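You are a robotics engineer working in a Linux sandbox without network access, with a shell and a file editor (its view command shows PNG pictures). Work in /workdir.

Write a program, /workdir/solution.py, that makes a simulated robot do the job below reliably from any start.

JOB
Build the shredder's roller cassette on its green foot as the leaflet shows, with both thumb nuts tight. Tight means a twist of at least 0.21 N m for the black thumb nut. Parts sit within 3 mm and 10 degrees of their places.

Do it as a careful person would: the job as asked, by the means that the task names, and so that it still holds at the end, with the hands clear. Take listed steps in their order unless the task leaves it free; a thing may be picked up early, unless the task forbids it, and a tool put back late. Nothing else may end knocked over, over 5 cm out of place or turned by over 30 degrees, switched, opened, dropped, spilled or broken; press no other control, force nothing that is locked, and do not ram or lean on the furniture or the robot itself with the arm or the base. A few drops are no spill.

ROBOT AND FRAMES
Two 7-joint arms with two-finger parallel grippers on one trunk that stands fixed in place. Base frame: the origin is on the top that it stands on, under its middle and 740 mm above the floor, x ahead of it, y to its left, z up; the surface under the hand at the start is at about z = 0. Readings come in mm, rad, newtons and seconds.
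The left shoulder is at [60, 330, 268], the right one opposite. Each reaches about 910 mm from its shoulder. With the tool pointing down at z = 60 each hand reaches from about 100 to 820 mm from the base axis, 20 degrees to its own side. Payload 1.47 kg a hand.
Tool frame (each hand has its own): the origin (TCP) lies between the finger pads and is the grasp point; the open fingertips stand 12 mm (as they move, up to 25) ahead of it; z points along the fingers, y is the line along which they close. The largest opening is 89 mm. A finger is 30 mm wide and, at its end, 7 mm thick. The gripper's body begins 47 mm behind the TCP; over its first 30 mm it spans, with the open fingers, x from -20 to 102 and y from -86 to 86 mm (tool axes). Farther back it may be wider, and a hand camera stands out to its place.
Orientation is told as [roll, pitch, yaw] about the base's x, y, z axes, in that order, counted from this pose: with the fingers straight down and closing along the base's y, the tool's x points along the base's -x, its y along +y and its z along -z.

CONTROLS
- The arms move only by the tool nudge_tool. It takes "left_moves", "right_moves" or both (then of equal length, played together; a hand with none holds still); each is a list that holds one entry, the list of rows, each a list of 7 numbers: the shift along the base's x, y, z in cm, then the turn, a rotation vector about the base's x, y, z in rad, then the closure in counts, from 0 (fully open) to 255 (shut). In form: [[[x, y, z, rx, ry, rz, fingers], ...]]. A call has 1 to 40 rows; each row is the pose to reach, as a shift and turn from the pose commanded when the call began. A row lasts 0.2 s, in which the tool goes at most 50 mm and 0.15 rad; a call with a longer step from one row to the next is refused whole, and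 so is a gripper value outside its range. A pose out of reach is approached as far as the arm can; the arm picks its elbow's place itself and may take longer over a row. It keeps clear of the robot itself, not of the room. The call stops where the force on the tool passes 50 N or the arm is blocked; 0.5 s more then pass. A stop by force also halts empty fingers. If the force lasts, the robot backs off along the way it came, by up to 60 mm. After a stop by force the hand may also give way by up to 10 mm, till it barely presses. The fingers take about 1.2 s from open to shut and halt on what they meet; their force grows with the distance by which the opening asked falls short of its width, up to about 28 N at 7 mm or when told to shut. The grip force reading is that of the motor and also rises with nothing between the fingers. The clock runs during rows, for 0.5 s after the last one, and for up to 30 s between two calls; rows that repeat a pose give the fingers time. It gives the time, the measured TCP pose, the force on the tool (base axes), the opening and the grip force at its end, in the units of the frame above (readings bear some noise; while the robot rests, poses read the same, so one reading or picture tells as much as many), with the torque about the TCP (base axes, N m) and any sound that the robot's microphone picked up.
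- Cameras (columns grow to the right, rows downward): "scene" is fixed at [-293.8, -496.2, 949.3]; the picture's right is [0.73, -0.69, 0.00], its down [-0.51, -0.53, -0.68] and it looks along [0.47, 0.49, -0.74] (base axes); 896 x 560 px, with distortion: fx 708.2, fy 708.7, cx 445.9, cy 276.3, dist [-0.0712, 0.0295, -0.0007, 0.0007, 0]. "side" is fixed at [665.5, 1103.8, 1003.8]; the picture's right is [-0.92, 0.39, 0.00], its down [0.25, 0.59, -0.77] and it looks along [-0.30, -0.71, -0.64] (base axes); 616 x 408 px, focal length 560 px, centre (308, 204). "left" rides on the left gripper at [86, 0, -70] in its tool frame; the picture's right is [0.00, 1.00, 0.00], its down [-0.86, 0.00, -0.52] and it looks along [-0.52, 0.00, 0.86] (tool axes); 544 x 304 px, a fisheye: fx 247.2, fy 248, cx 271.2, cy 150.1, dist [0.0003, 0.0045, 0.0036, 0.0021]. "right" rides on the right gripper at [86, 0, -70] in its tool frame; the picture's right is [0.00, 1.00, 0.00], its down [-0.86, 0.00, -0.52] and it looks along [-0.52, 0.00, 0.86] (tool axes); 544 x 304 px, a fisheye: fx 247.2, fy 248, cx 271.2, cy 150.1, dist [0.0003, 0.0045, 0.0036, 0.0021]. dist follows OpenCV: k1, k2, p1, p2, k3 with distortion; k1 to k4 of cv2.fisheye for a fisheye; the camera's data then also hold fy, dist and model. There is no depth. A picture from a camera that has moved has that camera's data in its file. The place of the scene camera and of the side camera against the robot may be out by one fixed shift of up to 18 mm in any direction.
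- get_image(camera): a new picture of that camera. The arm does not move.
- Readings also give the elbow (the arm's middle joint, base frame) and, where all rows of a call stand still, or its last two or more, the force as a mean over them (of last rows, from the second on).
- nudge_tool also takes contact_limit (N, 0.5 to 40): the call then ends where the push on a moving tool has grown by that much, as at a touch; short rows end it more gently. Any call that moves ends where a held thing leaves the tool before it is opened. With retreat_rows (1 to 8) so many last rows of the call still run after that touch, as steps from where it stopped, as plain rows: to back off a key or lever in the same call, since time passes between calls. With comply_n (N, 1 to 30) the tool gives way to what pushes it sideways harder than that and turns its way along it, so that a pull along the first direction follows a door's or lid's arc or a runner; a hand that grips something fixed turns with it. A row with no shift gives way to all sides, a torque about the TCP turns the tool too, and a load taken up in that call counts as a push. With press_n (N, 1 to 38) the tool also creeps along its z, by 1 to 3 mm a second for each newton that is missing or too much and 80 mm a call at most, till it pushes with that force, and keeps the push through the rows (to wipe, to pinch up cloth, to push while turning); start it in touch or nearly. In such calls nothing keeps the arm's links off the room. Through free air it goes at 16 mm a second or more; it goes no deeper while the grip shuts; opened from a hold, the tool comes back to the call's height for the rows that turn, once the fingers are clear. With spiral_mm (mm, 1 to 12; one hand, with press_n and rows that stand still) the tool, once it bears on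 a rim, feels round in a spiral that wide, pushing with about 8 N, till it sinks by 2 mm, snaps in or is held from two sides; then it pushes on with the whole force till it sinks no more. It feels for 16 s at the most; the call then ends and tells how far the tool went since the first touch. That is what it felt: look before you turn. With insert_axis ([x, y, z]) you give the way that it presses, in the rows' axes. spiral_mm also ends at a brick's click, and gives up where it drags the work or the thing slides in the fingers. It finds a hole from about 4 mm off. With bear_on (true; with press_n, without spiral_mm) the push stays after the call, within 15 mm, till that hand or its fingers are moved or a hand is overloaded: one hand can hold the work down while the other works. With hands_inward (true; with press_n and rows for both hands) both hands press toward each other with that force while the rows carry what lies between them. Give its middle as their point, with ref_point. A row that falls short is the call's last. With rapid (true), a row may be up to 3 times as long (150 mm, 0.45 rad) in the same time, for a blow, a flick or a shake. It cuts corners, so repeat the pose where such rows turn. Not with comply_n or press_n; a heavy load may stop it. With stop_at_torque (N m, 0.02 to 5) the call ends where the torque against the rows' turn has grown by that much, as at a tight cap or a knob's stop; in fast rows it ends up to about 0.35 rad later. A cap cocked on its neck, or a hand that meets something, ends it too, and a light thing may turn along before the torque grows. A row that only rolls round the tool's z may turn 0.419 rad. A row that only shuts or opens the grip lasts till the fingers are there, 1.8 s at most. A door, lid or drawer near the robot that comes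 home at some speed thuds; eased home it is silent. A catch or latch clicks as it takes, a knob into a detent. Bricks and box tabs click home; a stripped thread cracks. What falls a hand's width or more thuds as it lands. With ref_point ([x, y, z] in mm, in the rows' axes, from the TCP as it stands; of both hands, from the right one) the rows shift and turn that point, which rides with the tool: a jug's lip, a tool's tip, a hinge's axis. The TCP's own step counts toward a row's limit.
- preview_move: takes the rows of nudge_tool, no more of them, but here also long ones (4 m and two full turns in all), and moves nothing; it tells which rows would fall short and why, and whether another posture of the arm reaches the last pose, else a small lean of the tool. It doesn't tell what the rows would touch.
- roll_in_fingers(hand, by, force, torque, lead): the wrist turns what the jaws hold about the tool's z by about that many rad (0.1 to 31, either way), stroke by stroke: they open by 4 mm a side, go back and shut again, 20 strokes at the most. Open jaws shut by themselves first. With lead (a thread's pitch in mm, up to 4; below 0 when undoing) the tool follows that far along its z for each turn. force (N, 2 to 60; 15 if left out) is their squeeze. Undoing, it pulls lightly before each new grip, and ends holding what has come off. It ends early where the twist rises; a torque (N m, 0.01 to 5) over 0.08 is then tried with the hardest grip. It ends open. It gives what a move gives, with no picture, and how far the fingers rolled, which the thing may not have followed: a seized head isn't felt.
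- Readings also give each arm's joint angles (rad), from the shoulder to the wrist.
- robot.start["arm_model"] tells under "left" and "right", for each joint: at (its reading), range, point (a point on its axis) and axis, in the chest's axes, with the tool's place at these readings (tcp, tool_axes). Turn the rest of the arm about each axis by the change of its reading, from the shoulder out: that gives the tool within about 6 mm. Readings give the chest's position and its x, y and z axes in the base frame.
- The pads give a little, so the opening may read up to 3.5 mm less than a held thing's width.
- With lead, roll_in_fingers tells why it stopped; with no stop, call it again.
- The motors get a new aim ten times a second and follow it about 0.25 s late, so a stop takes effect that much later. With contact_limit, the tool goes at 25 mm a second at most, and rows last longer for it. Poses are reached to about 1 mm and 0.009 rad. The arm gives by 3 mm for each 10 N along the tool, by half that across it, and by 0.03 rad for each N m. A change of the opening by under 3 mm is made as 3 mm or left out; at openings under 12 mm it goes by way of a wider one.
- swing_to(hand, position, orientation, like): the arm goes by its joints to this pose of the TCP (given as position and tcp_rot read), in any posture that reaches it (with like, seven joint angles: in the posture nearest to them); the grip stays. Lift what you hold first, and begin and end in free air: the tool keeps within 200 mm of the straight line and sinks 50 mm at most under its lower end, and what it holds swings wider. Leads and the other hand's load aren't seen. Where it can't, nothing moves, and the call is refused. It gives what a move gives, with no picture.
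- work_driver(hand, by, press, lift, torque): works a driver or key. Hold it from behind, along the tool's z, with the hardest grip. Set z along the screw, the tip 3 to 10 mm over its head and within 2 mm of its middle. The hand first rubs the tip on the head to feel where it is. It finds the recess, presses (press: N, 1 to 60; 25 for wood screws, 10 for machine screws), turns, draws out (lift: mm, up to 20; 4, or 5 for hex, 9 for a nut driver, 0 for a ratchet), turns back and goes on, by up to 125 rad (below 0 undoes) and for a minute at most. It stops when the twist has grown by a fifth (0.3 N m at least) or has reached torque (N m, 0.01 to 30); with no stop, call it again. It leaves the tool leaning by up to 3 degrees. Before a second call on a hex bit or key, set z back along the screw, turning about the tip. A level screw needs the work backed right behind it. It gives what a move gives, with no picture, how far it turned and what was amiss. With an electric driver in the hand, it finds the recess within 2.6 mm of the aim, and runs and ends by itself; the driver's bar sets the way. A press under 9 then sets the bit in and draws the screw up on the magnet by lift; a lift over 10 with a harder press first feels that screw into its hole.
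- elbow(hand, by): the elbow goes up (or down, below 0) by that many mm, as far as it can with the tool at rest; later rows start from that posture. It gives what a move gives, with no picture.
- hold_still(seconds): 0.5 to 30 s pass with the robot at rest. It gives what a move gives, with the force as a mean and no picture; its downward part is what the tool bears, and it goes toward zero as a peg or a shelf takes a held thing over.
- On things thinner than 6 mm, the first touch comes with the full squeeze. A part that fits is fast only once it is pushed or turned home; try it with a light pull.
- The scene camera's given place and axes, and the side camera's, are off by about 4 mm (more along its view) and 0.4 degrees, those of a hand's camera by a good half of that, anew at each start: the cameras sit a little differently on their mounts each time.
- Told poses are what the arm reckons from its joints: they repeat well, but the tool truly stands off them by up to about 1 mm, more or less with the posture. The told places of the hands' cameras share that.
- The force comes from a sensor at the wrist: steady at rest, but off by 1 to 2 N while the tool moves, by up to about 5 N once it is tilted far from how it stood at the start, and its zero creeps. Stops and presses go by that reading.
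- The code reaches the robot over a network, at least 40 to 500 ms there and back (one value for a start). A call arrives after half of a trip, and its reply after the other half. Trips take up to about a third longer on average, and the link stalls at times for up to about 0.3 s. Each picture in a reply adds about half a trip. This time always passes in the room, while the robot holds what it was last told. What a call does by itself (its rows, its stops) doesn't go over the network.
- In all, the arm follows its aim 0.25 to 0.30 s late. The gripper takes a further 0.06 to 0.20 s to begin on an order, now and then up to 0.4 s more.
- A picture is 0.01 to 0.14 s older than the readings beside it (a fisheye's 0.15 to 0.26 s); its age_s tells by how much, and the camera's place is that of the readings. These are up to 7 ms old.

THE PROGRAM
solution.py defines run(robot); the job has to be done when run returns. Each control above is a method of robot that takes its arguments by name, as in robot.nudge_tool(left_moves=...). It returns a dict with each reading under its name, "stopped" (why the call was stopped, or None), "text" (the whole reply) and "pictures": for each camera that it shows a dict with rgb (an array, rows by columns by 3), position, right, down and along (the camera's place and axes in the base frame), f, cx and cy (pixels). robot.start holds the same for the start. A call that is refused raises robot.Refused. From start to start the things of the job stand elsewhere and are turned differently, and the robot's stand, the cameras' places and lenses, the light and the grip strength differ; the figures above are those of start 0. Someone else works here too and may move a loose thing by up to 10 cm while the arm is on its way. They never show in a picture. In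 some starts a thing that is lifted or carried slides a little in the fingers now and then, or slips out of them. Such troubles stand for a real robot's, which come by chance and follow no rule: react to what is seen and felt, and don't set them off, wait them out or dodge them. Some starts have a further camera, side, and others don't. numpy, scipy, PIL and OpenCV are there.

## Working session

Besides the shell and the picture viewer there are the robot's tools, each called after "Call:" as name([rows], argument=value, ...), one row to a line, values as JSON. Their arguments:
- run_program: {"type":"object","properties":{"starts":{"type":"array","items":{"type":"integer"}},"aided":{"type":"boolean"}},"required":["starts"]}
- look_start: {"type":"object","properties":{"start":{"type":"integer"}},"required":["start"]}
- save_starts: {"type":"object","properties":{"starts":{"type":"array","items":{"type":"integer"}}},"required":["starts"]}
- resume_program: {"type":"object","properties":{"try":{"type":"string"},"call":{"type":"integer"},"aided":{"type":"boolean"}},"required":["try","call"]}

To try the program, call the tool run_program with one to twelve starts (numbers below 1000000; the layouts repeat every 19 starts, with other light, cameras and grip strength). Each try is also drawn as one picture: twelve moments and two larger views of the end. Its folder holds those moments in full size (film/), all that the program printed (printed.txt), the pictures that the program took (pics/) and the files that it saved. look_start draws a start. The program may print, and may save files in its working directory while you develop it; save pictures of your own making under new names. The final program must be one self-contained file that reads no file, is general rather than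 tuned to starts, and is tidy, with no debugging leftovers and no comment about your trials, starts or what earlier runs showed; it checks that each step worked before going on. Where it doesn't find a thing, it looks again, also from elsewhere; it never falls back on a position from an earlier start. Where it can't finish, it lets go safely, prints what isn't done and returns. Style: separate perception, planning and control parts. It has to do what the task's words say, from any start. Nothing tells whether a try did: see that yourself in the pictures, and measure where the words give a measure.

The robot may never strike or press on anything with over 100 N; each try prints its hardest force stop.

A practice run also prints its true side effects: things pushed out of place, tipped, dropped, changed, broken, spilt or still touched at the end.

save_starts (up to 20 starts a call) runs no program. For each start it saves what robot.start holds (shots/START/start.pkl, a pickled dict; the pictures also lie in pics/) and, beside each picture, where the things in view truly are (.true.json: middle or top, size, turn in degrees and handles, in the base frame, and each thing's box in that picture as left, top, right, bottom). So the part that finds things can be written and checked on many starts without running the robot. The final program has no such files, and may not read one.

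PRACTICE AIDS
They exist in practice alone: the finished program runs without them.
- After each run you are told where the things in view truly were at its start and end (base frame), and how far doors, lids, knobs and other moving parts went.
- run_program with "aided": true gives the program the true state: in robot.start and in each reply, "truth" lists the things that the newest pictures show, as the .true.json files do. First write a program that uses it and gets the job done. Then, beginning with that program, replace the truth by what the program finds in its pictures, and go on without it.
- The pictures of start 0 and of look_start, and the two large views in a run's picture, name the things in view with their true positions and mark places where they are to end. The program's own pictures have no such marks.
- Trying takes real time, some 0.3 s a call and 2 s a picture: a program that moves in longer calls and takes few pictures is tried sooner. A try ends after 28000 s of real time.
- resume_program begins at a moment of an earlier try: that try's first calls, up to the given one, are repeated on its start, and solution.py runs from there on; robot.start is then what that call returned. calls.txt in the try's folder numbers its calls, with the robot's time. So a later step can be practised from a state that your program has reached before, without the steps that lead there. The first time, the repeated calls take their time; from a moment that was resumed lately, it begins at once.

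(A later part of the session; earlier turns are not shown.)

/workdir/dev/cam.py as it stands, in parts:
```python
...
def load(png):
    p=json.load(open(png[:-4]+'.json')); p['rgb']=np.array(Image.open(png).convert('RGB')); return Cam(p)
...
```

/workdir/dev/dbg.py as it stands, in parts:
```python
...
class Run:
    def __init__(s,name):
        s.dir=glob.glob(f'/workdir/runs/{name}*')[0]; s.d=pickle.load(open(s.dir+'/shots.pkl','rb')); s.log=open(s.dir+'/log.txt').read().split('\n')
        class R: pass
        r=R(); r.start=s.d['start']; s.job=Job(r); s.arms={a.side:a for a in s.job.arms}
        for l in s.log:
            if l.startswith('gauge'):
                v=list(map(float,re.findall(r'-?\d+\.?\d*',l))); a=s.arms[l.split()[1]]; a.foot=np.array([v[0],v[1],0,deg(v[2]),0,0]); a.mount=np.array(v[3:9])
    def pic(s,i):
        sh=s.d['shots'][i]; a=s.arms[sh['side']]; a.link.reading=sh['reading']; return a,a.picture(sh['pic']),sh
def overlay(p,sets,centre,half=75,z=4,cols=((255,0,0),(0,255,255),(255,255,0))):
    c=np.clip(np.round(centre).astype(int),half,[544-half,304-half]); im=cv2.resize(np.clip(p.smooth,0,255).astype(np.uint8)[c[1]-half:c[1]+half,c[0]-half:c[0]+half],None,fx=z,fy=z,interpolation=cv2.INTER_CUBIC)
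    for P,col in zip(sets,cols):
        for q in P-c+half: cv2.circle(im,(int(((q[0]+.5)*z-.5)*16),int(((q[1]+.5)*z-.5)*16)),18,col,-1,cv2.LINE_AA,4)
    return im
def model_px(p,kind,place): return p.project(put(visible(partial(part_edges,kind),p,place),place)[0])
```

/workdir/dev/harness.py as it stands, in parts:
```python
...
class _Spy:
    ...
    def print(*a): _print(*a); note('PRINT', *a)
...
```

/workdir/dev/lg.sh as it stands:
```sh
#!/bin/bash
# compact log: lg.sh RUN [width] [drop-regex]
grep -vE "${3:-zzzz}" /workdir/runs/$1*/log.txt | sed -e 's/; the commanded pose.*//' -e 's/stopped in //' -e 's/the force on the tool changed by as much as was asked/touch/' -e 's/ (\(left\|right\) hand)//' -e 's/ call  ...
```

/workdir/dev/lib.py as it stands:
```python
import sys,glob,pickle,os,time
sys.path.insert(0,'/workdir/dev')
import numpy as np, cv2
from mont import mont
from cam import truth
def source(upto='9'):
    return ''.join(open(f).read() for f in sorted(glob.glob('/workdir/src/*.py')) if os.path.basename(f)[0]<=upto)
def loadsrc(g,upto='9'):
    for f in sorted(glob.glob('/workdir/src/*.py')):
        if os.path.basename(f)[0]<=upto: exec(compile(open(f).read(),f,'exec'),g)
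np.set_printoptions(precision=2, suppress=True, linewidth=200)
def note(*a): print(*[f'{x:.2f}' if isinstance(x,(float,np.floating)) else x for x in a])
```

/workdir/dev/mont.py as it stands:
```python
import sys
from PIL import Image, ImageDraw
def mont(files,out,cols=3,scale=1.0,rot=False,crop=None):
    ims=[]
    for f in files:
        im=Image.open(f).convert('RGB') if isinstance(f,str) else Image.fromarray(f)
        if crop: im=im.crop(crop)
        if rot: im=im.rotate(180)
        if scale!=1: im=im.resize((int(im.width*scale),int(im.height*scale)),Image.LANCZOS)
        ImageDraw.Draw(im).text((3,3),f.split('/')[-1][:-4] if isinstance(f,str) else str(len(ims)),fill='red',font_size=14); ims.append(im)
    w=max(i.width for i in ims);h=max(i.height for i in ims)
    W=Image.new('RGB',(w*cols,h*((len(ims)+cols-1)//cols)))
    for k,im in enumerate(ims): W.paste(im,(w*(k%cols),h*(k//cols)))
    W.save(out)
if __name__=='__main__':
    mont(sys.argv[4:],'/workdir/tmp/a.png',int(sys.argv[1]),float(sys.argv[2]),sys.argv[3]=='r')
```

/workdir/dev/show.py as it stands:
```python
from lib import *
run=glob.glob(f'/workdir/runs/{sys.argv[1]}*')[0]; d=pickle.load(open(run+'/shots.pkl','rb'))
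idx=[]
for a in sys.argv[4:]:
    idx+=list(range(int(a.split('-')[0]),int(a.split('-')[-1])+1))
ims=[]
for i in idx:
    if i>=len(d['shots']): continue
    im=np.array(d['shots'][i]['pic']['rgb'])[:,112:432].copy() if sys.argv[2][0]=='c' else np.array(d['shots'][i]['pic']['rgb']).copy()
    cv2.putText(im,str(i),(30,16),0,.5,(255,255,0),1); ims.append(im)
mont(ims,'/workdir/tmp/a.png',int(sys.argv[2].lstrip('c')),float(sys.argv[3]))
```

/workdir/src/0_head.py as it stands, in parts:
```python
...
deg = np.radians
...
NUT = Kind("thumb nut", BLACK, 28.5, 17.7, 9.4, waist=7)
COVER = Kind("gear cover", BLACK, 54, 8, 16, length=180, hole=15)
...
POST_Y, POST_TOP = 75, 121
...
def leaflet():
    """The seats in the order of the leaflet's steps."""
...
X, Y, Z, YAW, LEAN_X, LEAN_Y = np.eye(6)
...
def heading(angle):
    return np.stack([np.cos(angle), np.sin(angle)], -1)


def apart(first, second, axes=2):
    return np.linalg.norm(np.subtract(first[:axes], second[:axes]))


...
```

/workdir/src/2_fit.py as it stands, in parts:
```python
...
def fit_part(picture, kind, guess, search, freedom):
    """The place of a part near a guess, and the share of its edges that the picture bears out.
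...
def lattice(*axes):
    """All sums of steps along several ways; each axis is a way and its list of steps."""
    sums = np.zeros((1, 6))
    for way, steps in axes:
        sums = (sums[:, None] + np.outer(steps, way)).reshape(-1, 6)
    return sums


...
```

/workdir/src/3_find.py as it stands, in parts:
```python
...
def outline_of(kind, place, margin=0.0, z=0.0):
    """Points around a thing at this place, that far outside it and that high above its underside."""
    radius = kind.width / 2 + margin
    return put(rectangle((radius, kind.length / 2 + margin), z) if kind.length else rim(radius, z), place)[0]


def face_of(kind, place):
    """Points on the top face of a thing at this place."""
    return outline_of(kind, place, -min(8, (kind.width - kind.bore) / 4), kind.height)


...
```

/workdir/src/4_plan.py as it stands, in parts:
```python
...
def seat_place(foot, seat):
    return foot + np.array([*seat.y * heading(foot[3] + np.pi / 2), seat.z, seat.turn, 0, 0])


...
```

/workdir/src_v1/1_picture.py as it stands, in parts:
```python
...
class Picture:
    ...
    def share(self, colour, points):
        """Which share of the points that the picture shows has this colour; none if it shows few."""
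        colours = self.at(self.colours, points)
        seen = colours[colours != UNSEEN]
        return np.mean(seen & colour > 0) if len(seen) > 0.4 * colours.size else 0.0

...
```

```bash
cd /workdir && sed -i 's#runs/\$1\*/log.txt#runs/$1/log.txt#' dev/lg.sh && sed -i "s#glob.glob(f'/workdir/runs/{sys.argv\[1\]}\*')\[0\]#f'/workdir/runs/{sys.argv[1]}'#" dev/show.py && sed -i "s#glob.glob(f'/workdir/runs/{name}\*')\[0\]#f'/workdir/runs/{name}'#" dev/dbg.py; for s in 1 3 4 5 6 7 8 15; do echo "== $s"; bash dev/lg.sh 025_start$s 1300 "KNOWN" | grep "STEP gear cover" | head -1; done 2>&1 | head -40; bash dev/lg.sh 025_start7 1300 "KNOWN" | grep "STEP gear cover" | sed -n 2p
```

```text
== 1
STEP gear cover 0 31 200.10| parked left True [277.5 641.9]|#31| truth black gear cover [361.0, -234.0, 4.0] 51.00 0 tcp [362.6 -234.5 85.3]| closer [363.24 -234.28 0 2.46 0 0] [363.24 -234.28 23.4 -2.25 0] 70 1.49| grip 54.1 28.0 [-0.34 -0.32 0.1 0 0.01]| carry 24 55.50|#32| truth black gear cover [331.0, 50.0, 137.0] 90.00 1 tcp [331. 51. 156.4]| in hand [0.52 0.39 0.63 0.41 0.31] [0.99 1.43 -0.18 -0.12 -0.62]| lowered 53.92 [0.7 -0.2 0.6 0 0]|#33| truth black gear cover [330.0, 50.0, 35.0] 90.00 0 tcp [329.4 52. 175.7]| on pins 0.59 0.96 [0.04 0.11 0.85 0 0 0]
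== 3
STEP gear cover 0 31 192.90| parked left True [278.2 641.]|#30| truth black gear cover [359.0, -282.0, 4.0] -101.00 0 tcp [361. -281.3 85.6]| closer [360.38 -282.62 0 2.95 0 0] [360.38 -282.62 23.4 -1.76 0] 70 1.34| grip 54.0 22.0 [0.42 0.02 0.2 0 0]| carry 26 55.60|#31| truth black gear cover [331.0, 50.0, 137.0] -90.00 0 tcp [331.2 50.2 156.1]| in hand [0.7 0.62 0.62 0.54 0.54] [0.19 1.3 0.03 0.29 -0.21]| lowered 53.43 [-0.2 0.2 0 -0.01 0]|#32| truth black gear cover [330.0, 50.0, 42.0] -90.00 4 tcp [330.2 49.5 175.2]| on pins 0.54 0.96 [-0.04 -0.1 10.38 -0.01 0 0]|HANGS 10.38|PRINT Trying again, as the gear cover hangs above its seat, too far down for the fingers.
== 4
STEP gear cover 0 31 252.40| parked left True [278.6 642.1]|#32| closer [194.39 -205.08 0 0.88 0 0] [233. -236.85 23.4 -0.69 0] 70 6.66| grip 54.1 26.9 [0.5 -0.25 -0.4 0 0]| carry 24 55.00|#33| in hand [0.72 0.65 0.72 0.55 0.57] [-0.54 0.41 -0.41 0.37 0.15]| stop 137 row 10: touch| stop 138 row 2: it sank and bears again, or is held from two sides| spiral 46.89 [0.1 1. -0.1]| lowered 46.89 [0.1 -1.2 -6.7 0.01 0.01]|#34| truth black gear cover [330.0, 50.0, 35.0] -90.00 0 tcp [330.4 50.6 174.7]| on pins 0.70 0.98 [-0.06 0.1 0.44 0 0 0]
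== 5
STEP gear cover 0 31 215.90| parked left True [278. 642.1]|#30| truth black gear cover [171.0, -43.0, 4.0] 6.00 0 tcp [170.9 -41.7 85.2]| closer [173.13 -43.2 0 1.67 0 0] [173.13 -43.2 23.4 -3.04 0] 70 2.10| grip 54.0 22.3 [-0.63 0 0.7 0 0]| carry 28 56.10|#31| truth black gear cover [331.0, 48.0, 136.0] 90.00 1 tcp [332.2 48.5 156.8]| in hand [0.45 0.37 0.57 0.4 0.29] [1.3 0.84 0.08 -0.22 0.35]| lowered 53.38 [0.8 0.4 0.4 0 0]|#32| truth black gear cover [330.0, 50.0, 35.0] 90.00 0 tcp [330.4 50.1 174.6]| on pins 0.68 0.96 [-0.06 0.16 -1.35 0 0 0]
== 6
STEP gear cover 0 31 199.00| parked left True [278.4 641.]|#30| truth black gear cover [234.0, -235.0, 4.0] 51.00 0 tcp [234.9 -237.1 85.5]| closer [234.9 -235.17 0 2.46 0 0] [234.9 -235.17 23.4 -2.25 0] 70 3.48| grip 54.1 23.4 [0.3 -0.43 -0.2 -0.01 0]| carry 24 55.20|#31| truth black gear cover [331.0, 49.0, 137.0] 90.00 1 tcp [331.2 49.4 155.7]| in hand [0.72 0.65 0.68 0.38 0.57] [0.82 0.94 0.58 -0.07 -0.05]| lowered 54.18 [0 -0.1 -0.2 0 0]|#32| truth black gear cover [330.0, 50.0, 35.0] 90.00 0 tcp [330.1 50.3 174.7]| on pins 0.75 0.96 [0.06 -0.11 0.47 0 0 0]
== 7
STEP gear cover 0 31 175.10|#25| closer [11.84 174.4 0 0.89 0 0] [19.08 168.52 27.7 2.46 -0.44] 70 9.99|PRINT Trying again, as the left hand did not get where it was sent (None).
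== 8
STEP gear cover 0 31 191.10|#30| truth black gear cover [313.0, -122.0, 4.0] -95.00 0 tcp [312.2 -122.8 85.4]| closer [314.07 -121.67 0 3.05 0 0] [314.07 -121.67 23.4 1.48 0] 70 1.54| grip 54.0 24.4 [-0.07 0.07 -0.7 0 0]| preview left hand would fall short: row 4, 5, 6, 7, 8, 9, 10, 11 (row 4: joint 1 at its end (1 is at the shoulder); short by 4.0 mm and 0.0 rad; another posture of the arm reaches the last pose)| preview left hand would fall short: row 3 (row 3: joint 1 at its end (1 is at the shoulder); short by 13.0 mm and 0.017 rad; another posture of the arm reaches the last pose)| carry 19 54.70|#31| truth black gear cover [330.0, 100.0, 137.0] -90.00 1 tcp [330.6 100 155.4]| in hand [0.68 0.6 0.6 0.52 0.52] [0.24 -0.27 0.26 0.18 -0.18]| stop 118 row 10: touch| stop 119 row 2: it sank and bears again, or is held from two sides| spiral 48.26 [0.1 -0.5 0.1]| lowered 48.26 [-0.7 1. -6.3 0 0]|#32| truth black gear cover [330.0, 100.0, 35.0] -90.00 0 tcp [329.6 100.8 175.1]| on pins 0.56 0.96 [-0.03 -0.25 0.71 0 0 0]
== 15
STEP gear cover 0 31 245.20| parked left True [278. 641.3]|#30| truth black gear cover [280.0, -162.0, 4.0] 13.00 0 tcp [280.7 -164.3 85.4]| closer [281.61 -162.46 0 1.81 0 0] [281.61 -162.46 23.4 -2.91 0] 70 1.69| grip 54.0 27.3 [-0.11 0.36 -0.1 0 0]| carry 27 55.30|#31| truth black gear cover [331.0, 148.0, 137.0] 90.00 1 tcp [331.2 149.6 156.3]| in hand [0.46 0.34 0.56 0.4 0.26] [1.37 0.42 0.16 0.05 0.09]| lowered 53.26 [-0.5 0.1 -0.6 0 0]|#32| truth black gear cover [330.0, 150.0, 43.0] 90.00 4 tcp [330.7 151.3 175.4]| on pins 0.49 0.96 [0.16 0.01 14.52 0 0 0]|HANGS 14.52|PRINT Trying again, as the gear cover hangs above its seat, too far down for the fingers.
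STEP gear cover 0 31 185.90|#26|#27| on pins 0.45 0.02 [-0.06 -0.33 49.32 0 0 0]|#28| closer [11.69 174.44 0 0.89 0 0] [18.94 168.57 27.7 2.46 -0.44] 70 10.00| grip 54.0 26.0 [0.76 0.73 -0.6 0 0]| carry 17 59.10| stop 112 row 10: touch|#29| truth black gear cover [282.0, 51.0, 4.0] -165.00 0 tcp [282.9 50.5 85.5]| closer [283. 50.53 0 1.83 0 0] [283. 50.53 23.4 0.26 0] 70 2.06| grip 54.0 25.5 [-0.6 0.17 0.7 0 0]| carry 21 56.10|#30| truth black gear cover [339.0, 227.0, 137.0] -135.00 0 tcp [339.5 227.2 156.9]| in hand [0.63 0.55 0.55 0.47 0.47] [0.23 -0.41 0.08 -0.03 -0.39]| lowered 53.08 [0 0 0.1 0 -0.01]|#31| truth black gear cover [339.0, 226.0, 42.0] -135.00 4 tcp [339.1 226.4 175.2]| on pins 0.52 1.00 [0.08 0.2 15.29 0 0 0]|HANGS 15.29|PRINT Trying again, as the gear cover hangs above its seat, too far down for the fingers.
```

```bash
cd /workdir && bash dev/lg.sh 025_start5 900 "KNOWN" | tail -10; grep -h twist runs/025_*/log.txt | cut -c1-220; bash dev/lg.sh 025_start4 900 "KNOWN" | grep -A1 PRINT | head -5
```

```text
STEP ring 22 61 421.10|#46|#47|#48| truth blue spacer [330.0, 72.0, 56.0] 54.00 0 tcp [330.6 72.5 174.9]| on pins 0.50 0.19 [0 0.02 25.24 0.09 0 0]|#49| truth ring [540.0, 454.0, 6.0] 174.00 0 tcp [539.9 454.7 84.7]| closer [539.94 454.66 0 -0.1 0 0] [539.94 454.66 23.22 2.78 0] 71 1.61| grip 54.8 21.4 [0.36 -0.16 -0.02 0 0.01]| carry 27 55.20|#50| truth ring [330.0, 73.0, 139.0] 90.00 0 tcp [329.6 72.1 156.2]| in hand [0.73 0.59 0.65 0.41 0.51] [0.49 -0.76 0.49 0.45 -0.04]| lowered 61.89 [0 -0.1 -0.11 0 0]|#51| truth ring [330.0, 72.0, 67.0] 89.00 0 tcp [329.7 71.9 174.9]| on pins 0.82 1.00 [-0.06 -0.06 -0.61 0.02 0 0]
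STEP spacer -22 61 474.60| parked left True [278. 641.2]|#52| truth blue spacer [434.0, -221.0, 6.0] 122.00 0 tcp [434.3 -223.3 87.8]| closer [434.79 -222.36 0 0 0 0] [434.79 -222.36 26.16 -1.57 0] 45 1.49| grip 29.2 20.8 [0.21 0.36 0.24 0 0]| carry 22 58.40|#53| truth blue spacer [331.0, 27.0, 139.0] 121.00 0 tcp [331.5 26.6 160.1]| in hand [0.67 0.59 0.59 0.51 0.51] [-0.09 1.19 -0.1 0 -0.07]| lowered 61.80 [-0.4 -0.3 -0.2 0 0]|#54| truth blue spacer [330.0, 28.0, 67.0] 121.00 0 tcp [330.3 27.1 174.9]| on pins 0.76 0.77 [-0.2 0.01 -1.15 0 0 0]
STEP ring -22 72 517.50| parked right True [277.8 -640.7]|#55| truth ring [153.0, 152.0, 6.0] 119.00 0 tcp [155.5 151.6 85.4]| closer [153.17 151.7 0 -0.02 0 0] [153.17 151.7 23.22 1.81 0] 71 3.29| grip 45.6 0.2 [0.13 -0.6 32.78 0 0.01]|PRINT Trying again, as the fingers missed the ring.
STEP ring -22 72 538.20|#56|#57|#58| truth blue spacer [330.0, 28.0, 67.0] 121.00 0 tcp [330.9 28. 175.4]| on pins 0.54 0.65 [0.1 0 15. -0.16 0 0]|#59| truth blue spacer [330.0, 28.0, 67.0] 121.00 0 tcp [330.7 28.1 175.5]| on pins 0.43 0.68 [0.01 -0.04 11.51 0.2 0 0]|HANGS 11.51| grip 45.6 0.1 [-0.17 0.32 0.08 0 0]|PRINT Trying again, as the fingers missed the ring.
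STEP ring -22 72 562.10|#60|#61|#62| truth blue spacer [330.0, 28.0, 67.0] 121.00 0 tcp [330 28.1 174.6]| on pins 0.47 0.65 [-0.04 0.01 11.17 0.34 0 0]|#63| truth blue spacer [330.0, 28.0, 67.0] 121.00 0 tcp [330.1 28.2 174.7]| on pins 0.49 0.68 [-0.06 -0.03 11.07 0.28 0 0]|HANGS 11.07| grip 45.6 0.1 [-0.07 -0.08 0.51 -0.01 0]|PRINT Trying again, as the fingers missed the ring.
STEP ring -22 72 586.10|#64|#65|#66| truth blue spacer [330.0, 28.0, 67.0] 121.00 0 tcp [330.5 28. 174.4]| on pins 0.43 0.65 [0 -0.04 12.69 -0.22 0 0]|#67| truth blue spacer [330.0, 28.0, 67.0] 121.00 0 tcp [330.3 28.2 176.]| on pins 0.45 0.65 [0.03 -0.02 15.15 -0.16 0 0]|HANGS 15.15| grip 45.6 0.1 [0.23 0.02 -0.07 0 0]|PRINT Trying again, as the fingers missed the ring.
STEP ring -22 72 611.10|#68|#69|#70| truth blue spacer [330.0, 28.0, 67.0] 121.00 0 tcp [330 27.7 174.5]| on pins 0.47 0.68 [0.05 -0.02 11.36 0.24 0 0]|#71| truth blue spacer [330.0, 28.0, 67.0] 121.00 0 tcp [330.1 27.9 175.6]| on pins 0.51 0.68 [-0.01 0.04 10.46 0.35 0 0]|HANGS 10.46| grip 45.6 0.0 [0.53 -0.08 0.22 0 0]|PRINT Trying again, as the fingers missed the ring.
STEP ring -22 72 636.00|#72|#73|#74| truth blue spacer [330.0, 28.0, 67.0] 121.00 0 tcp [330.1 28.4 174.9]| on pins 0.42 0.68 [0.04 0 14.6 -0.15 0 0]|#75| truth blue spacer [330.0, 28.0, 67.0] 121.00 0 tcp [330.3 28.6 175.1]| on pins 0.46 0.65 [0 0.01 14.06 -0.13 0 0]|HANGS 14.06| grip 45.6 0.0 [-0.27 -0.18 0.12 0 0]|PRINT Trying again, as the fingers missed the ring.
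STEP ring -22 72 660.90|#76|#77|#78| truth blue spacer [330.0, 28.0, 67.0] 121.00 0 tcp [330.2 28.1 175.]| on pins 0.45 0.68 [-0.03 -0.03 11.55 0.2 0 0]|#79| truth blue spacer [330.0, 28.0, 67.0] 121.00 0 tcp [330.4 28.2 175.1]| on pins 0.47 0.65 [-0.09 0.02 11.26 0.18 0 0]|HANGS 11.26| grip 45.6 0.1 [0.23 0.12 -0.38 0 0]|PRINT Trying again, as the fingers missed the ring.
STEP ring -22 72 685.60|#80|#81|#82| truth blue spacer [330.0, 28.0, 67.0] 121.00 0 tcp [330.2 28. 175.1]| on pins 0.49 0.65 [-0.02 -0.04 11.57 0.1 0 0]|#83| truth blue spacer [330.0, 28.0, 67.0] 121.00 0 tcp [330.1 28.1 174.9]| on pins 0.39 0.65 [-0.04 -0.04 12.19 -0.2 0 0]|PRINT Trying again, as the ring is not on its pins.|PRINT Not done, as the ring could not be seated. Still to be fitted: ring, spacer, ring, spacer, end plate, bush, bush, thumb nut, thumb nut.| parked left True [278.1 641.3]|PRINT sim 712 s, real 664 s, cpu 91 s, 354 calls, 84 pics|
  twist 0.01 [0.19 0.18 0.21 0.2  0.18 0.18 0.19 0.21 0.26 0.22 0.19 0.18 0.24 0.23 0.26 0.24 0.19 0.15 0.15 0.17 0.18 0.18 0.12 0.16] 28.2
  twist 0.00 [0.19 0.25 0.27 0.23 0.21 0.22 0.25 0.26 0.28 0.23 0.19 0.16 0.17 0.12 0.24 0.21 0.21 0.18 0.16 0.22 0.28 0.21 0.15 0.23] 28.0
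  twist -0.01 [0.16 0.15 0.26 0.26 0.22 0.26 0.34] 28.0
  twist 0.00 [0.03 0.18 0.24 0.17 0.16 0.19 0.08 0.23 0.19 0.19 0.19 0.15 0.2  0.22 0.26 0.24 0.2  0.23 0.26 0.26 0.23 0.18 0.09 0.16] 27.8
  twist 0.00 [0.19 0.25 0.21 0.16 0.13 0.02 0.17 0.17 0.19 0.22 0.13 0.15 0.19 0.2  0.23 0.2  0.11 0.17 0.18 0.25 0.16 0.13 0.13 0.14] 24.8
  twist 0.00 [0.2  0.17 0.23 0.18 0.08 0.13 0.14 0.16 0.17 0.18 0.1  0.14 0.16 0.21 0.26 0.22 0.18 0.16 0.19 0.24 0.21 0.15 0.14 0.14] 23.9
  twist -0.01 [0.21 0.23 0.1  0.17 0.05 0.16 0.19 0.19 0.26 0.21 0.21 0.11 0.19 0.2  0.23 0.2  0.18 0.15 0.15 0.15 0.19 0.16 0.16 0.12] 23.6
  twist 0.02 [0.06 0.19 0.21 0.25 0.26 0.26 0.23 0.21 0.12 0.19 0.07 0.15 0.21 0.09 0.16 0.19 0.23 0.28 0.21 0.2  0.21 0.23 0.27 0.22] 25.6
  twist 0.00 [0.03 0.05 0.16 0.19 0.27 0.3  0.29 0.28 0.24 0.16 0.24 0.21 0.26 0.   0.11 0.21 0.24 0.26 0.31] 25.9
STEP spacer 22 72 567.40|#56| truth blue spacer [477.0, 78.0, 6.0] 20.00 0 tcp [478. 78.7 87.2]| closer [477.39 78.73 0 0 0 0] [477.39 78.73 26.16 0 0] 45 4.45| grip 19.6 0.1 [0.31 -0.93 0.14 0 0]|PRINT Trying again, as the fingers missed the spacer.
STEP spacer 22 72 583.50|#57|#58|#59| truth ring [330.0, 72.0, 67.0] -91.00 0 tcp [329.7 72. 174.5]| on pins 0.35 0.00 [0.07 0 7.8 0 0 0]|#60| truth blue spacer [490.0, 147.0, 6.0] 28.00 0 tcp [480.1 141.3 90.1]| closer [489.42 147.5 0 0 0 0] [491.68 148.81 28.84 0.52 -0.22] 45 10.54| grip 29.2 24.8 [0.22 0.49 0.26 -0.01 0]| carry 8 61.10| stop 286 row 10: touch|#61| truth blue spacer [478.0, 215.0, 6.0] 36.00 0 tcp [477.6 215.7 88.5]| closer [477.93 215.33 0 0 0 0] [477.93 215.33 26.16 0.79 0] 45 3.36| grip 29.6 24.3 [0.27 -0.53 0.34 0 0]| carry 21 58.50|#62| truth blue spacer [330.0, 73.0, 138.0] 80.00 0 tcp [329.7 73.4 159.]| in hand [0.83 0.75 0.75 0.67 0.67] [-0.02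 -0.11 -0.03 0 -0.15]| lowered 73.47 [0.4 -0.4 0.47 0 0]|#63| truth blue spacer [330.0, 72.0, 78.0] 81.00 0 tcp [329.8 71.7 174.9]| on pins 0.75 0.81 [-0.15 -0.03 -0.55 0 0 0]
--
STEP end plate 0 96 769.70|#72| truth green end plate [613.0, -162.0, 5.0] 127.00 0 tcp [612.1 -161. 86.5]| closer [613.4 -161.17 0 0.65 0 0] [613.4 -161.17 24.05 -0.92 0] 66 2.60| grip 50.0 26.4 [0 0.37 0.65 -0.01 -0.01]| carry 23 56.70| stop 366 row 6: the held thing left the tool|PRINT Trying again, as the right hand did not get where it was sent (row 6: the held thing left the tool
STEP end plate 0 96 787.10|#73|#74|#75| truth black gear cover [330.0, 50.0, 35.0] -90.00 0 tcp [331. 50.6 174.2]| on pins 0.53 0.00 [0.03 -0.02 -2.58 0 0 0]|#76| truth green end plate [613.0, -159.0, 5.0] 127.00 0 tcp [614.2 -158. 86.2]| closer [613.96 -158.4 0 0.65 0 0] [613.96 -158.4 24.05 -0.92 0] 66 2.67| grip 50.0 26.3 [0.04 -0.6 0.45 0 0]| carry 25 56.50|#77| truth green end plate [330.0, 51.0, 137.0] 90.00 0 tcp [330.6 49.9 157.6]| in hand [0.93 0.71 0.8 0.63 0.63] [-0.89 0.76 -0.84 0.21 -0.06]| lowered 96.16 [0 0 -0.84 0 0]|#78| truth green end plate [330.0, 50.0, 101.0] 90.00 0 tcp [329.6 48.4 175.1]| on pins 0.80 1.00 [-0.08 0.02 0.78 0 0 0]
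```

```bash
cd /workdir/dev && cat lib.py && cat > v9.py <<'E'
from dbg import *
ims=[]
for run,i in (('025_start3',32),('025_start7',31),('025_start15',32),('025_start6',32)):
    r=Run(run); a,p,sh=r.pic(i); ims.append(np.array(sh['pic']['rgb'])[:,152:392])
mont(ims,'/workdir/tmp/a.png',4,1.7)
E
python3 v9.py
```

```text
import sys,glob,pickle,os,time
sys.path.insert(0,'/workdir/dev')
import numpy as np, cv2
from mont import mont
from cam import truth
def source(upto='9'):
    return ''.join(open(f).read() for f in sorted(glob.glob('/workdir/src/*.py')) if os.path.basename(f)[0]<=upto)
def loadsrc(g,upto='9'):
    for f in sorted(glob.glob('/workdir/src/*.py')):
        if os.path.basename(f)[0]<=upto: exec(compile(open(f).read(),f,'exec'),g)
np.set_printoptions(precision=2, suppress=True, linewidth=200)
def note(*a): print(*[f'{x:.2f}' if isinstance(x,(float,np.floating)) else x for x in a])
```

View /workdir/tmp/a.png

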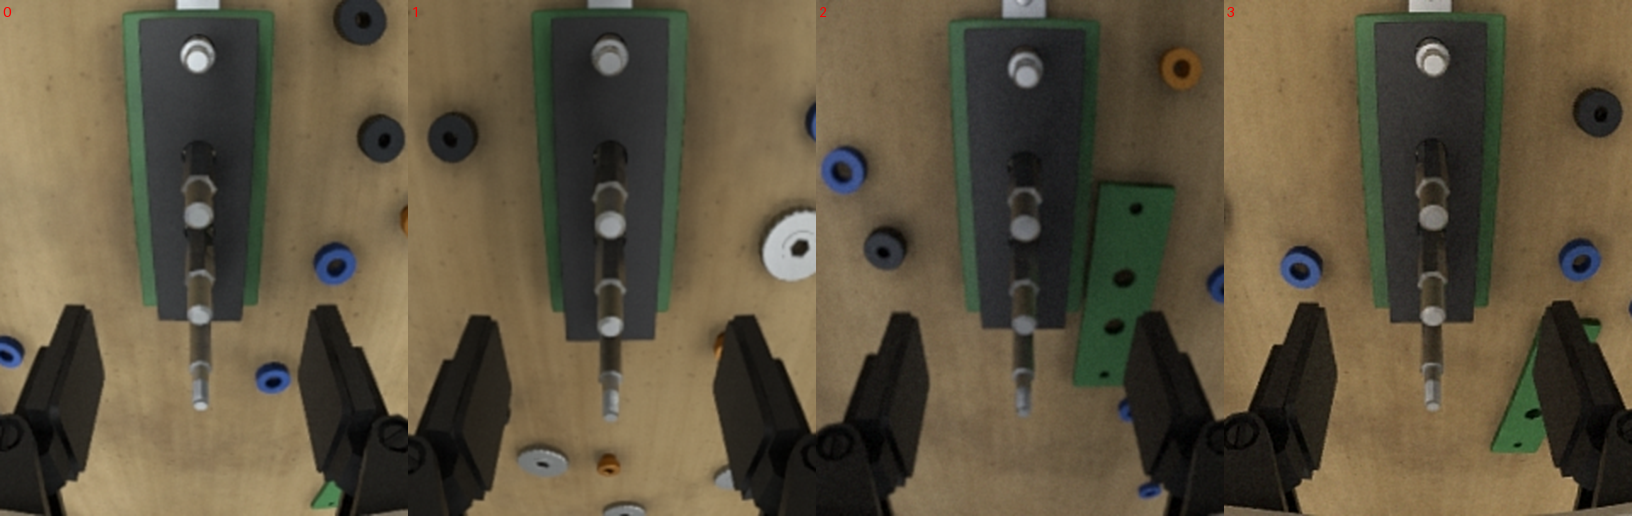

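```bash
cd /workdir && ls runs/025_start5; grep -n "pic 55" runs/025_start5/log.txt; sed -n 236,250p runs/025_start5/calls.txt | cut -c1-330; grep -n "pic 25" runs/025_start7/log.txt; cat > dev/v10.py <<'E'
from lib import *
d=pickle.load(open(f'/workdir/runs/{sys.argv[1]}/shots.pkl','rb')); side=sys.argv[2]
for c in d['calls']:
    if float(sys.argv[3])<=c['time']<=float(sys.argv[4]):
        print(c['time'],np.array(c[side+'_position']),np.array(c[side+'_tcp_rot']),np.array(c[side+'_joint angles']),c[side+'_elbow'],np.array(c[side+'_contact_force']),c[side+'_opening'],c['stopped'])
E
python3 dev/v10.py 025_start5 left 520 540; python3 dev/v10.py 025_start7 left 170 215
```

```text
calls.txt
film
film.png
log.txt
pics
printed.txt
shots.pkl
solution.py
166:    pic 55 left call 244
236 513.8 s nudge_tool
237 515.6 s nudge_tool
238 517.5 s nudge_tool
239 517.8 s get_image
240 519.3 s preview_move
241 524.7 s nudge_tool
242 525.1 s preview_move
243 531.2 s nudge_tool
244 531.5 s get_image
245 534.1 s nudge_tool
246 535.3 s nudge_tool
247 536.5 s nudge_tool
248 538.2 s nudge_tool
249 539.6 s nudge_tool
250 541.6 s nudge_tool
53:    pic 25 left call 91
524.7 [278.2 641.  399.8] [ 0.    0.1  -2.19] [-0.58 -0.41 -0.28  1.95 -0.12  1.49  0.11] [-6.2, 303.9, 557.0] [ 0.2 -0.2 -0.6] 62.4 None
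531.2 [155.5 151.6  85.4] [-0.01  0.    1.84] [ 0.72 -0.89  0.53  3.11  0.52  0.91 -0.56] [-107.1, 442.1, 486.7] [ 0.2 -0.3 -0.6] 71.6 None
534.1 [152.8 152.2  57.9] [-0.   -0.01  1.82] [ 0.85 -0.72  0.41  3.16  0.41  0.71 -0.48] [-58.9, 433.0, 520.9] [ 0.2  0.  -0.5] 71.6 None
535.3 [153.2 151.2  58.1] [0.01 0.01 1.81] [ 0.85 -0.72  0.39  3.16  0.41  0.7  -0.5 ] [-58.0, 434.1, 520.1] [ 0.2 -0.3 -0.5] 71.6 None
536.5 [153.3 151.1  56. ] [-0.    0.    1.81] [ 0.85 -0.71  0.41  3.16  0.41  0.68 -0.49] [-57.0, 432.0, 522.1] [ 0.3 -0.3 -0.5] 71.6 None
538.2 [153.3 151.1  56. ] [-0.    0.01  1.81] [ 0.85 -0.71  0.41  3.16  0.42  0.68 -0.49] [-57.0, 432.0, 522.1] [ 0.1 -0.3 -0.3] 45.6 None
539.6 [153.3 151.1  56. ] [-0.    0.01  1.81] [ 0.85 -0.71  0.41  3.16  0.42  0.68 -0.49] [-57.0, 432.0, 522.1] [ 0.2 -0.3 -0.3] 55.6 None
171.9 [324.5 211.3  77.7] [-0.01  0.    0.61] [-0.31 -0.45  0.82  2.85  0.53  0.68 -2.5 ] [-19.0, 265.1, 547.1] [2.2 1.4 1.2] 48.0 None
173.2 [324.  210.5  77.4] [0.   0.01 0.61] [-0.31 -0.44  0.83  2.84  0.53  0.69 -2.5 ] [-17.0, 265.1, 547.9] [0.  0.1 0.1] 56.0 None
175.1 [323.6 210.8 174.9] [0.   0.01 0.61] [-0.27 -0.71  0.64  2.7   0.46  1.1  -2.51] [-86.0, 257.9, 517.1] [-0.6  0.   0.2] 56.0 None
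184.5 [ 34.8 155.4  83.7] [ 0.   -0.44  2.46] [ 0.04 -1.69  1.27  2.82  1.16  2.19 -0.4 ] [-234.8, 292.9, 248.0] [-0.2  0.1  0.4] 70.0 None
185.9 [ 34.8 155.6  82.8] [ 0.   -0.44  2.46] [ 0.04 -1.69  1.28  2.82  1.16  2.19 -0.4 ] [-234.8, 292.9, 248.0] [-0.4  0.   0.2] 70.0 None
187.0 [ 34.8 155.5  82.8] [ 0.   -0.44  2.46] [ 0.04 -1.69  1.28  2.82  1.16  2.19 -0.4 ] [-234.8, 292.9, 248.0] [-0.4  0.1  0.2] 80.0 None
188.9 [ 64.3 130.8 165.4] [ 0.   -0.44  2.46] [-0.2  -1.54  1.04  2.6   0.88  2.2  -0.5 ] [-217.1, 227.9, 303.0] [-0.1  0.1  0.3] 80.0 None
193.8 [ 61.4 179.9 344.4] [0.   0.2  1.58] [ 0.21 -1.53  0.25  2.5   0.51  2.06 -1.08] [-226.9, 376.9, 330.9] [-0.4  0.   0. ] 80.0 None
198.6 [339.4 226.6 175.1] [-0.   -0.    0.79] [ 0.01 -0.58  0.33  2.7   0.21  1.   -2.18] [-57.8, 314.0, 540.8] [-0.4  0.1  0.2] 80.0 None
207.9 [ 40.2 152.4  84.4] [-0.   -0.44  2.46] [ 0.04 -1.6   1.27  2.81  1.14  2.11 -0.38] [-234.9, 292.0, 274.0] [-0.2 -0.1  0.4] 70.0 None
210.9 [ 29.9 159.7  59.1] [ 0.   -0.44  2.46] [ 0.57 -0.69  0.97  2.96  0.85  1.24  0.07] [-100.1, 381.0, 514.0] [-0.4  0.   0.3] 70.0 None
211.9 [ 30.7 158.6  58.9] [ 0.   -0.44  2.46] [ 0.56 -0.68  0.97  2.95  0.85  1.24  0.07] [-100.1, 379.0, 515.0] [-0.5  0.2  0.3] 70.0 None
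213.0 [ 30.8 158.5  59.9] [ 0.   -0.44  2.46] [ 0.56 -0.68  0.96  2.95  0.85  1.24  0.07] [-99.9, 379.9, 514.1] [-0.6  0.1  0.4] 70.0 None
214.1 [ 30.  160.   59.3] [ 0.   -0.44  2.47] [ 0.56 -0.69  0.96  2.96  0.86  1.24  0.08] [-100.9, 381.1, 512.9] [-0.3 -0.3  0.5] 70.0 None
```

```bash
cd /workdir/dev && cat ed.py && cat > v11.py <<'E'
# on-pins pictures: present vs absent
from dbg import *
import __main__
def onp(p,kind,seat):
    search=[(Z, np.arange(-5, POST_TOP + 2 - seat[2], 0.5))]
    roll=heading(seat[3])@[LEAN_X,LEAN_Y]
    if kind.length: search.append((roll,deg([-4.2,0,4.2])))
    place, agreement = fit_part(p, kind, seat, lattice(*search), np.array([0.3 * X, 0.3 * Y, 3 * Z, 0.03 * YAW,0.01*roll]))
    return place[2]-seat[2],np.degrees(place@roll),agreement,p.share(kind.colour, face_of(kind, place)),p.share(kind.colour, outline_of(kind,place,-(kind.width-kind.bore)/2+3,kind.height)),p.share(kind.colour, outline_of(kind,place,-3,kind.height))
S=leaflet(); res={}
for run in sys.argv[1:]:
    r=Run(run); step=-1; last=None; key=None
    for l in r.log:
        if l.startswith('STEP'):
            k=l.split()[1:-1]
            if k!=key: step+=1; key=k
        if l.strip().startswith('pic'): last=int(l.split()[1])
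        if 'on pins' in l:
            a,p,sh=r.pic(last)
            for j in (step,step+1,step+2):
                if j>=len(S): continue
                s=S[j]; pl=seat_place(a.foot,s)
                if apart(pl,a.pose)>50: continue
                if s.kind.length and j>step+1: continue
                tr=[t for t in sh['truth'] if apart(t['centre'],pl)<4 and s.kind.name.split()[-1] in t['name'] and t['centre'][2]>s.z+s.kind.height/2-3]
                v=onp(p,s.kind,pl)
                res.setdefault((s.kind.name,bool(tr) or (s.kind is NUT and j==step)),[]).append((run[4:],last,*v))
for k in sorted(res):
    v=np.array([x[2:] for x in res[k]]); print(k,len(v),'min',v.min(0),'max',v.max(0))
    if k[0]=='gear cover' and k[1]:
        for x in res[k]:
            print('   ',x[0],x[1],np.array(x[2:]))
pickle.dump(res,open('/workdir/tmp/onp.pkl','wb'))
E
python3 v11.py 024_start0 024_start4 025_start1 025_start3 025_start4 025_start5 025_start6 025_start7 025_start8 025_start15 2>&1 | awk '!/^   / || !s[$1]++ || s[$1]<4'
```

```text
import glob
def sub(old,new,count=1):
    hits=[f for f in sorted(glob.glob('/workdir/src/*.py')) if old in open(f).read()]
    assert len(hits)==1,(len(hits),old[:80])
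    s=open(hits[0]).read(); assert count==0 or s.count(old)==count,(s.count(old),old[:80]); open(hits[0],'w').write(s.replace(old,new))
def redef(name,new):
    """replace a top-level def/class or a method (name like '    def foo') up to the next def of the same depth"""
    import re
    hits=[f for f in sorted(glob.glob('/workdir/src/*.py')) if '\n'+name+'(' in open(f).read()]
    assert len(hits)==1,(len(hits),name)
    s=open(hits[0]).read(); a=s.index('\n'+name+'(')+1; ind=len(name)-len(name.lstrip())
    m=re.compile(r'\n+(?= {0,%d}[^ \n])'%ind).search(s,s.index(':\n',a))
    b=m.start() if m else len(s.rstrip('\n'))
    open(hits[0],'w').write(s[:a]+new.strip('\n')+s[b:])
('bush', False) 22 min [-5.79 -0.07  0.18  0.    0.    0.  ] max [10.85  0.1   0.47  0.    0.    0.  ]
('bush', True) 10 min [-0.02 -0.07  0.67  1.    1.    1.  ] max [1.28 0.19 0.91 1.   1.   1.  ]
('end plate', False) 6 min [-6.19 -4.8   0.38  0.    0.    0.25] max [-2.13  4.47  0.58  0.04  0.    0.33]
('end plate', True) 5 min [ 0.12 -0.34  0.72  1.    1.    0.98] max [ 0.71 -0.08  0.82  1.    1.    0.98]
('gear', False) 11 min [59.84 -0.11  0.25  0.12  0.04  0.15] max [79.18  0.15  0.42  0.33  0.67  0.28]
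('gear', True) 21 min [-1.25 -0.24  0.63  0.94  0.96  0.62] max [1.3  0.06 0.82 1.   1.   0.79]
('gear cover', False) 11 min [-5.72 -4.4   0.34  0.    0.    0.  ] max [52.58  4.2   0.43  0.09  0.15  0.02]
('gear cover', True) 64 min [-1.16 -4.18  0.44  0.92  0.97  0.87] max [14.75  4.5   0.75  1.    1.    1.  ]
    start0 36 [-0.63 -0.09  0.59  0.98  1.    0.96]
    start4 37 [12.39 -0.08  0.67  1.    1.    0.96]
    start4 40 [11.94  0.22  0.69  1.    1.    1.  ]
    start4 41 [ 8.18 -4.1   0.69  1.    1.    0.98]
    start1 33 [1.07 0.04 0.58 0.96 1.   0.96]
    start3 32 [10.48 -0.3   0.56  0.96  1.    0.91]
    start3 35 [11.6  -0.02  0.57  0.92  1.    0.89]
    start3 36 [10.34 -0.2   0.55  0.94  1.    0.89]
    start5 32 [-1.16 -0.11  0.68  0.96  1.    0.96]
    start6 32 [0.45 0.01 0.75 0.96 1.   0.96]
    start7 31 [9.95 4.5  0.62 1.   1.   0.91]
    start7 34 [10.01  4.41  0.65  1.    1.    0.91]
    start7 35 [9.48 4.28 0.63 1.   1.   0.93]
    start8 32 [ 3.26 -4.07  0.56  0.96  1.    0.96]
    start15 32 [13.82 -0.16  0.44  0.94  1.    0.89]
    start15 35 [13.79 -0.15  0.55  0.94  1.    0.87]
    start15 36 [13.67 -0.09  0.54  0.94  1.    0.89]
('ring', False) 152 min [-6.44 -0.17  0.25  0.    0.04  0.  ] max [71.93  0.18  0.55  1.    1.    0.81]
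('ring', True) 28 min [-0.97 -0.3   0.59  1.    1.    1.  ] max [0.53 0.27 0.93 1.   1.   1.  ]
('spacer', False) 133 min [-7.11 -0.1   0.16  0.    0.    0.  ] max [64.2   0.08  0.6   0.27  0.24  0.26]
('spacer', True) 28 min [-2.17 -0.18  0.61  0.77  0.76  0.74] max [2.38 0.16 0.82 0.88 0.88 0.89]
('thumb nut', True) 10 min [-0.43 -0.15  0.83  1.    1.    1.  ] max [0.34 0.1  0.96 1.   1.   1.  ]
```

```bash
cd /workdir/dev && cat > v12.py <<'E'
from dbg import *
ims=[]
for run,i,opts in (('025_start3',32,[(7,-4.2),(10.5,0)]),('025_start15',32,[(7,-4.2),(14,0)]),('025_start8',32,[(0,0),(3.3,-4)]),('025_start7',31,[(7,4.2),(15,0)])):
    r=Run(run); a,p,sh=r.pic(i); seat=seat_place(a.foot,leaflet()[2]); roll=heading(seat[3])@[LEAN_X,LEAN_Y]
    sets=[model_px(p,COVER,seat+Z*h+roll*deg(l)) for h,l in opts]
    im=overlay(p,sets,(272,108),half=108,z=4)[:,230:-230]
    ims.append(np.clip((im/255.)**0.7*255,0,255).astype(np.uint8))
mont(ims,'/workdir/tmp/a.png',4,1)
E
python3 v12.py
```

```text
(no output)
```

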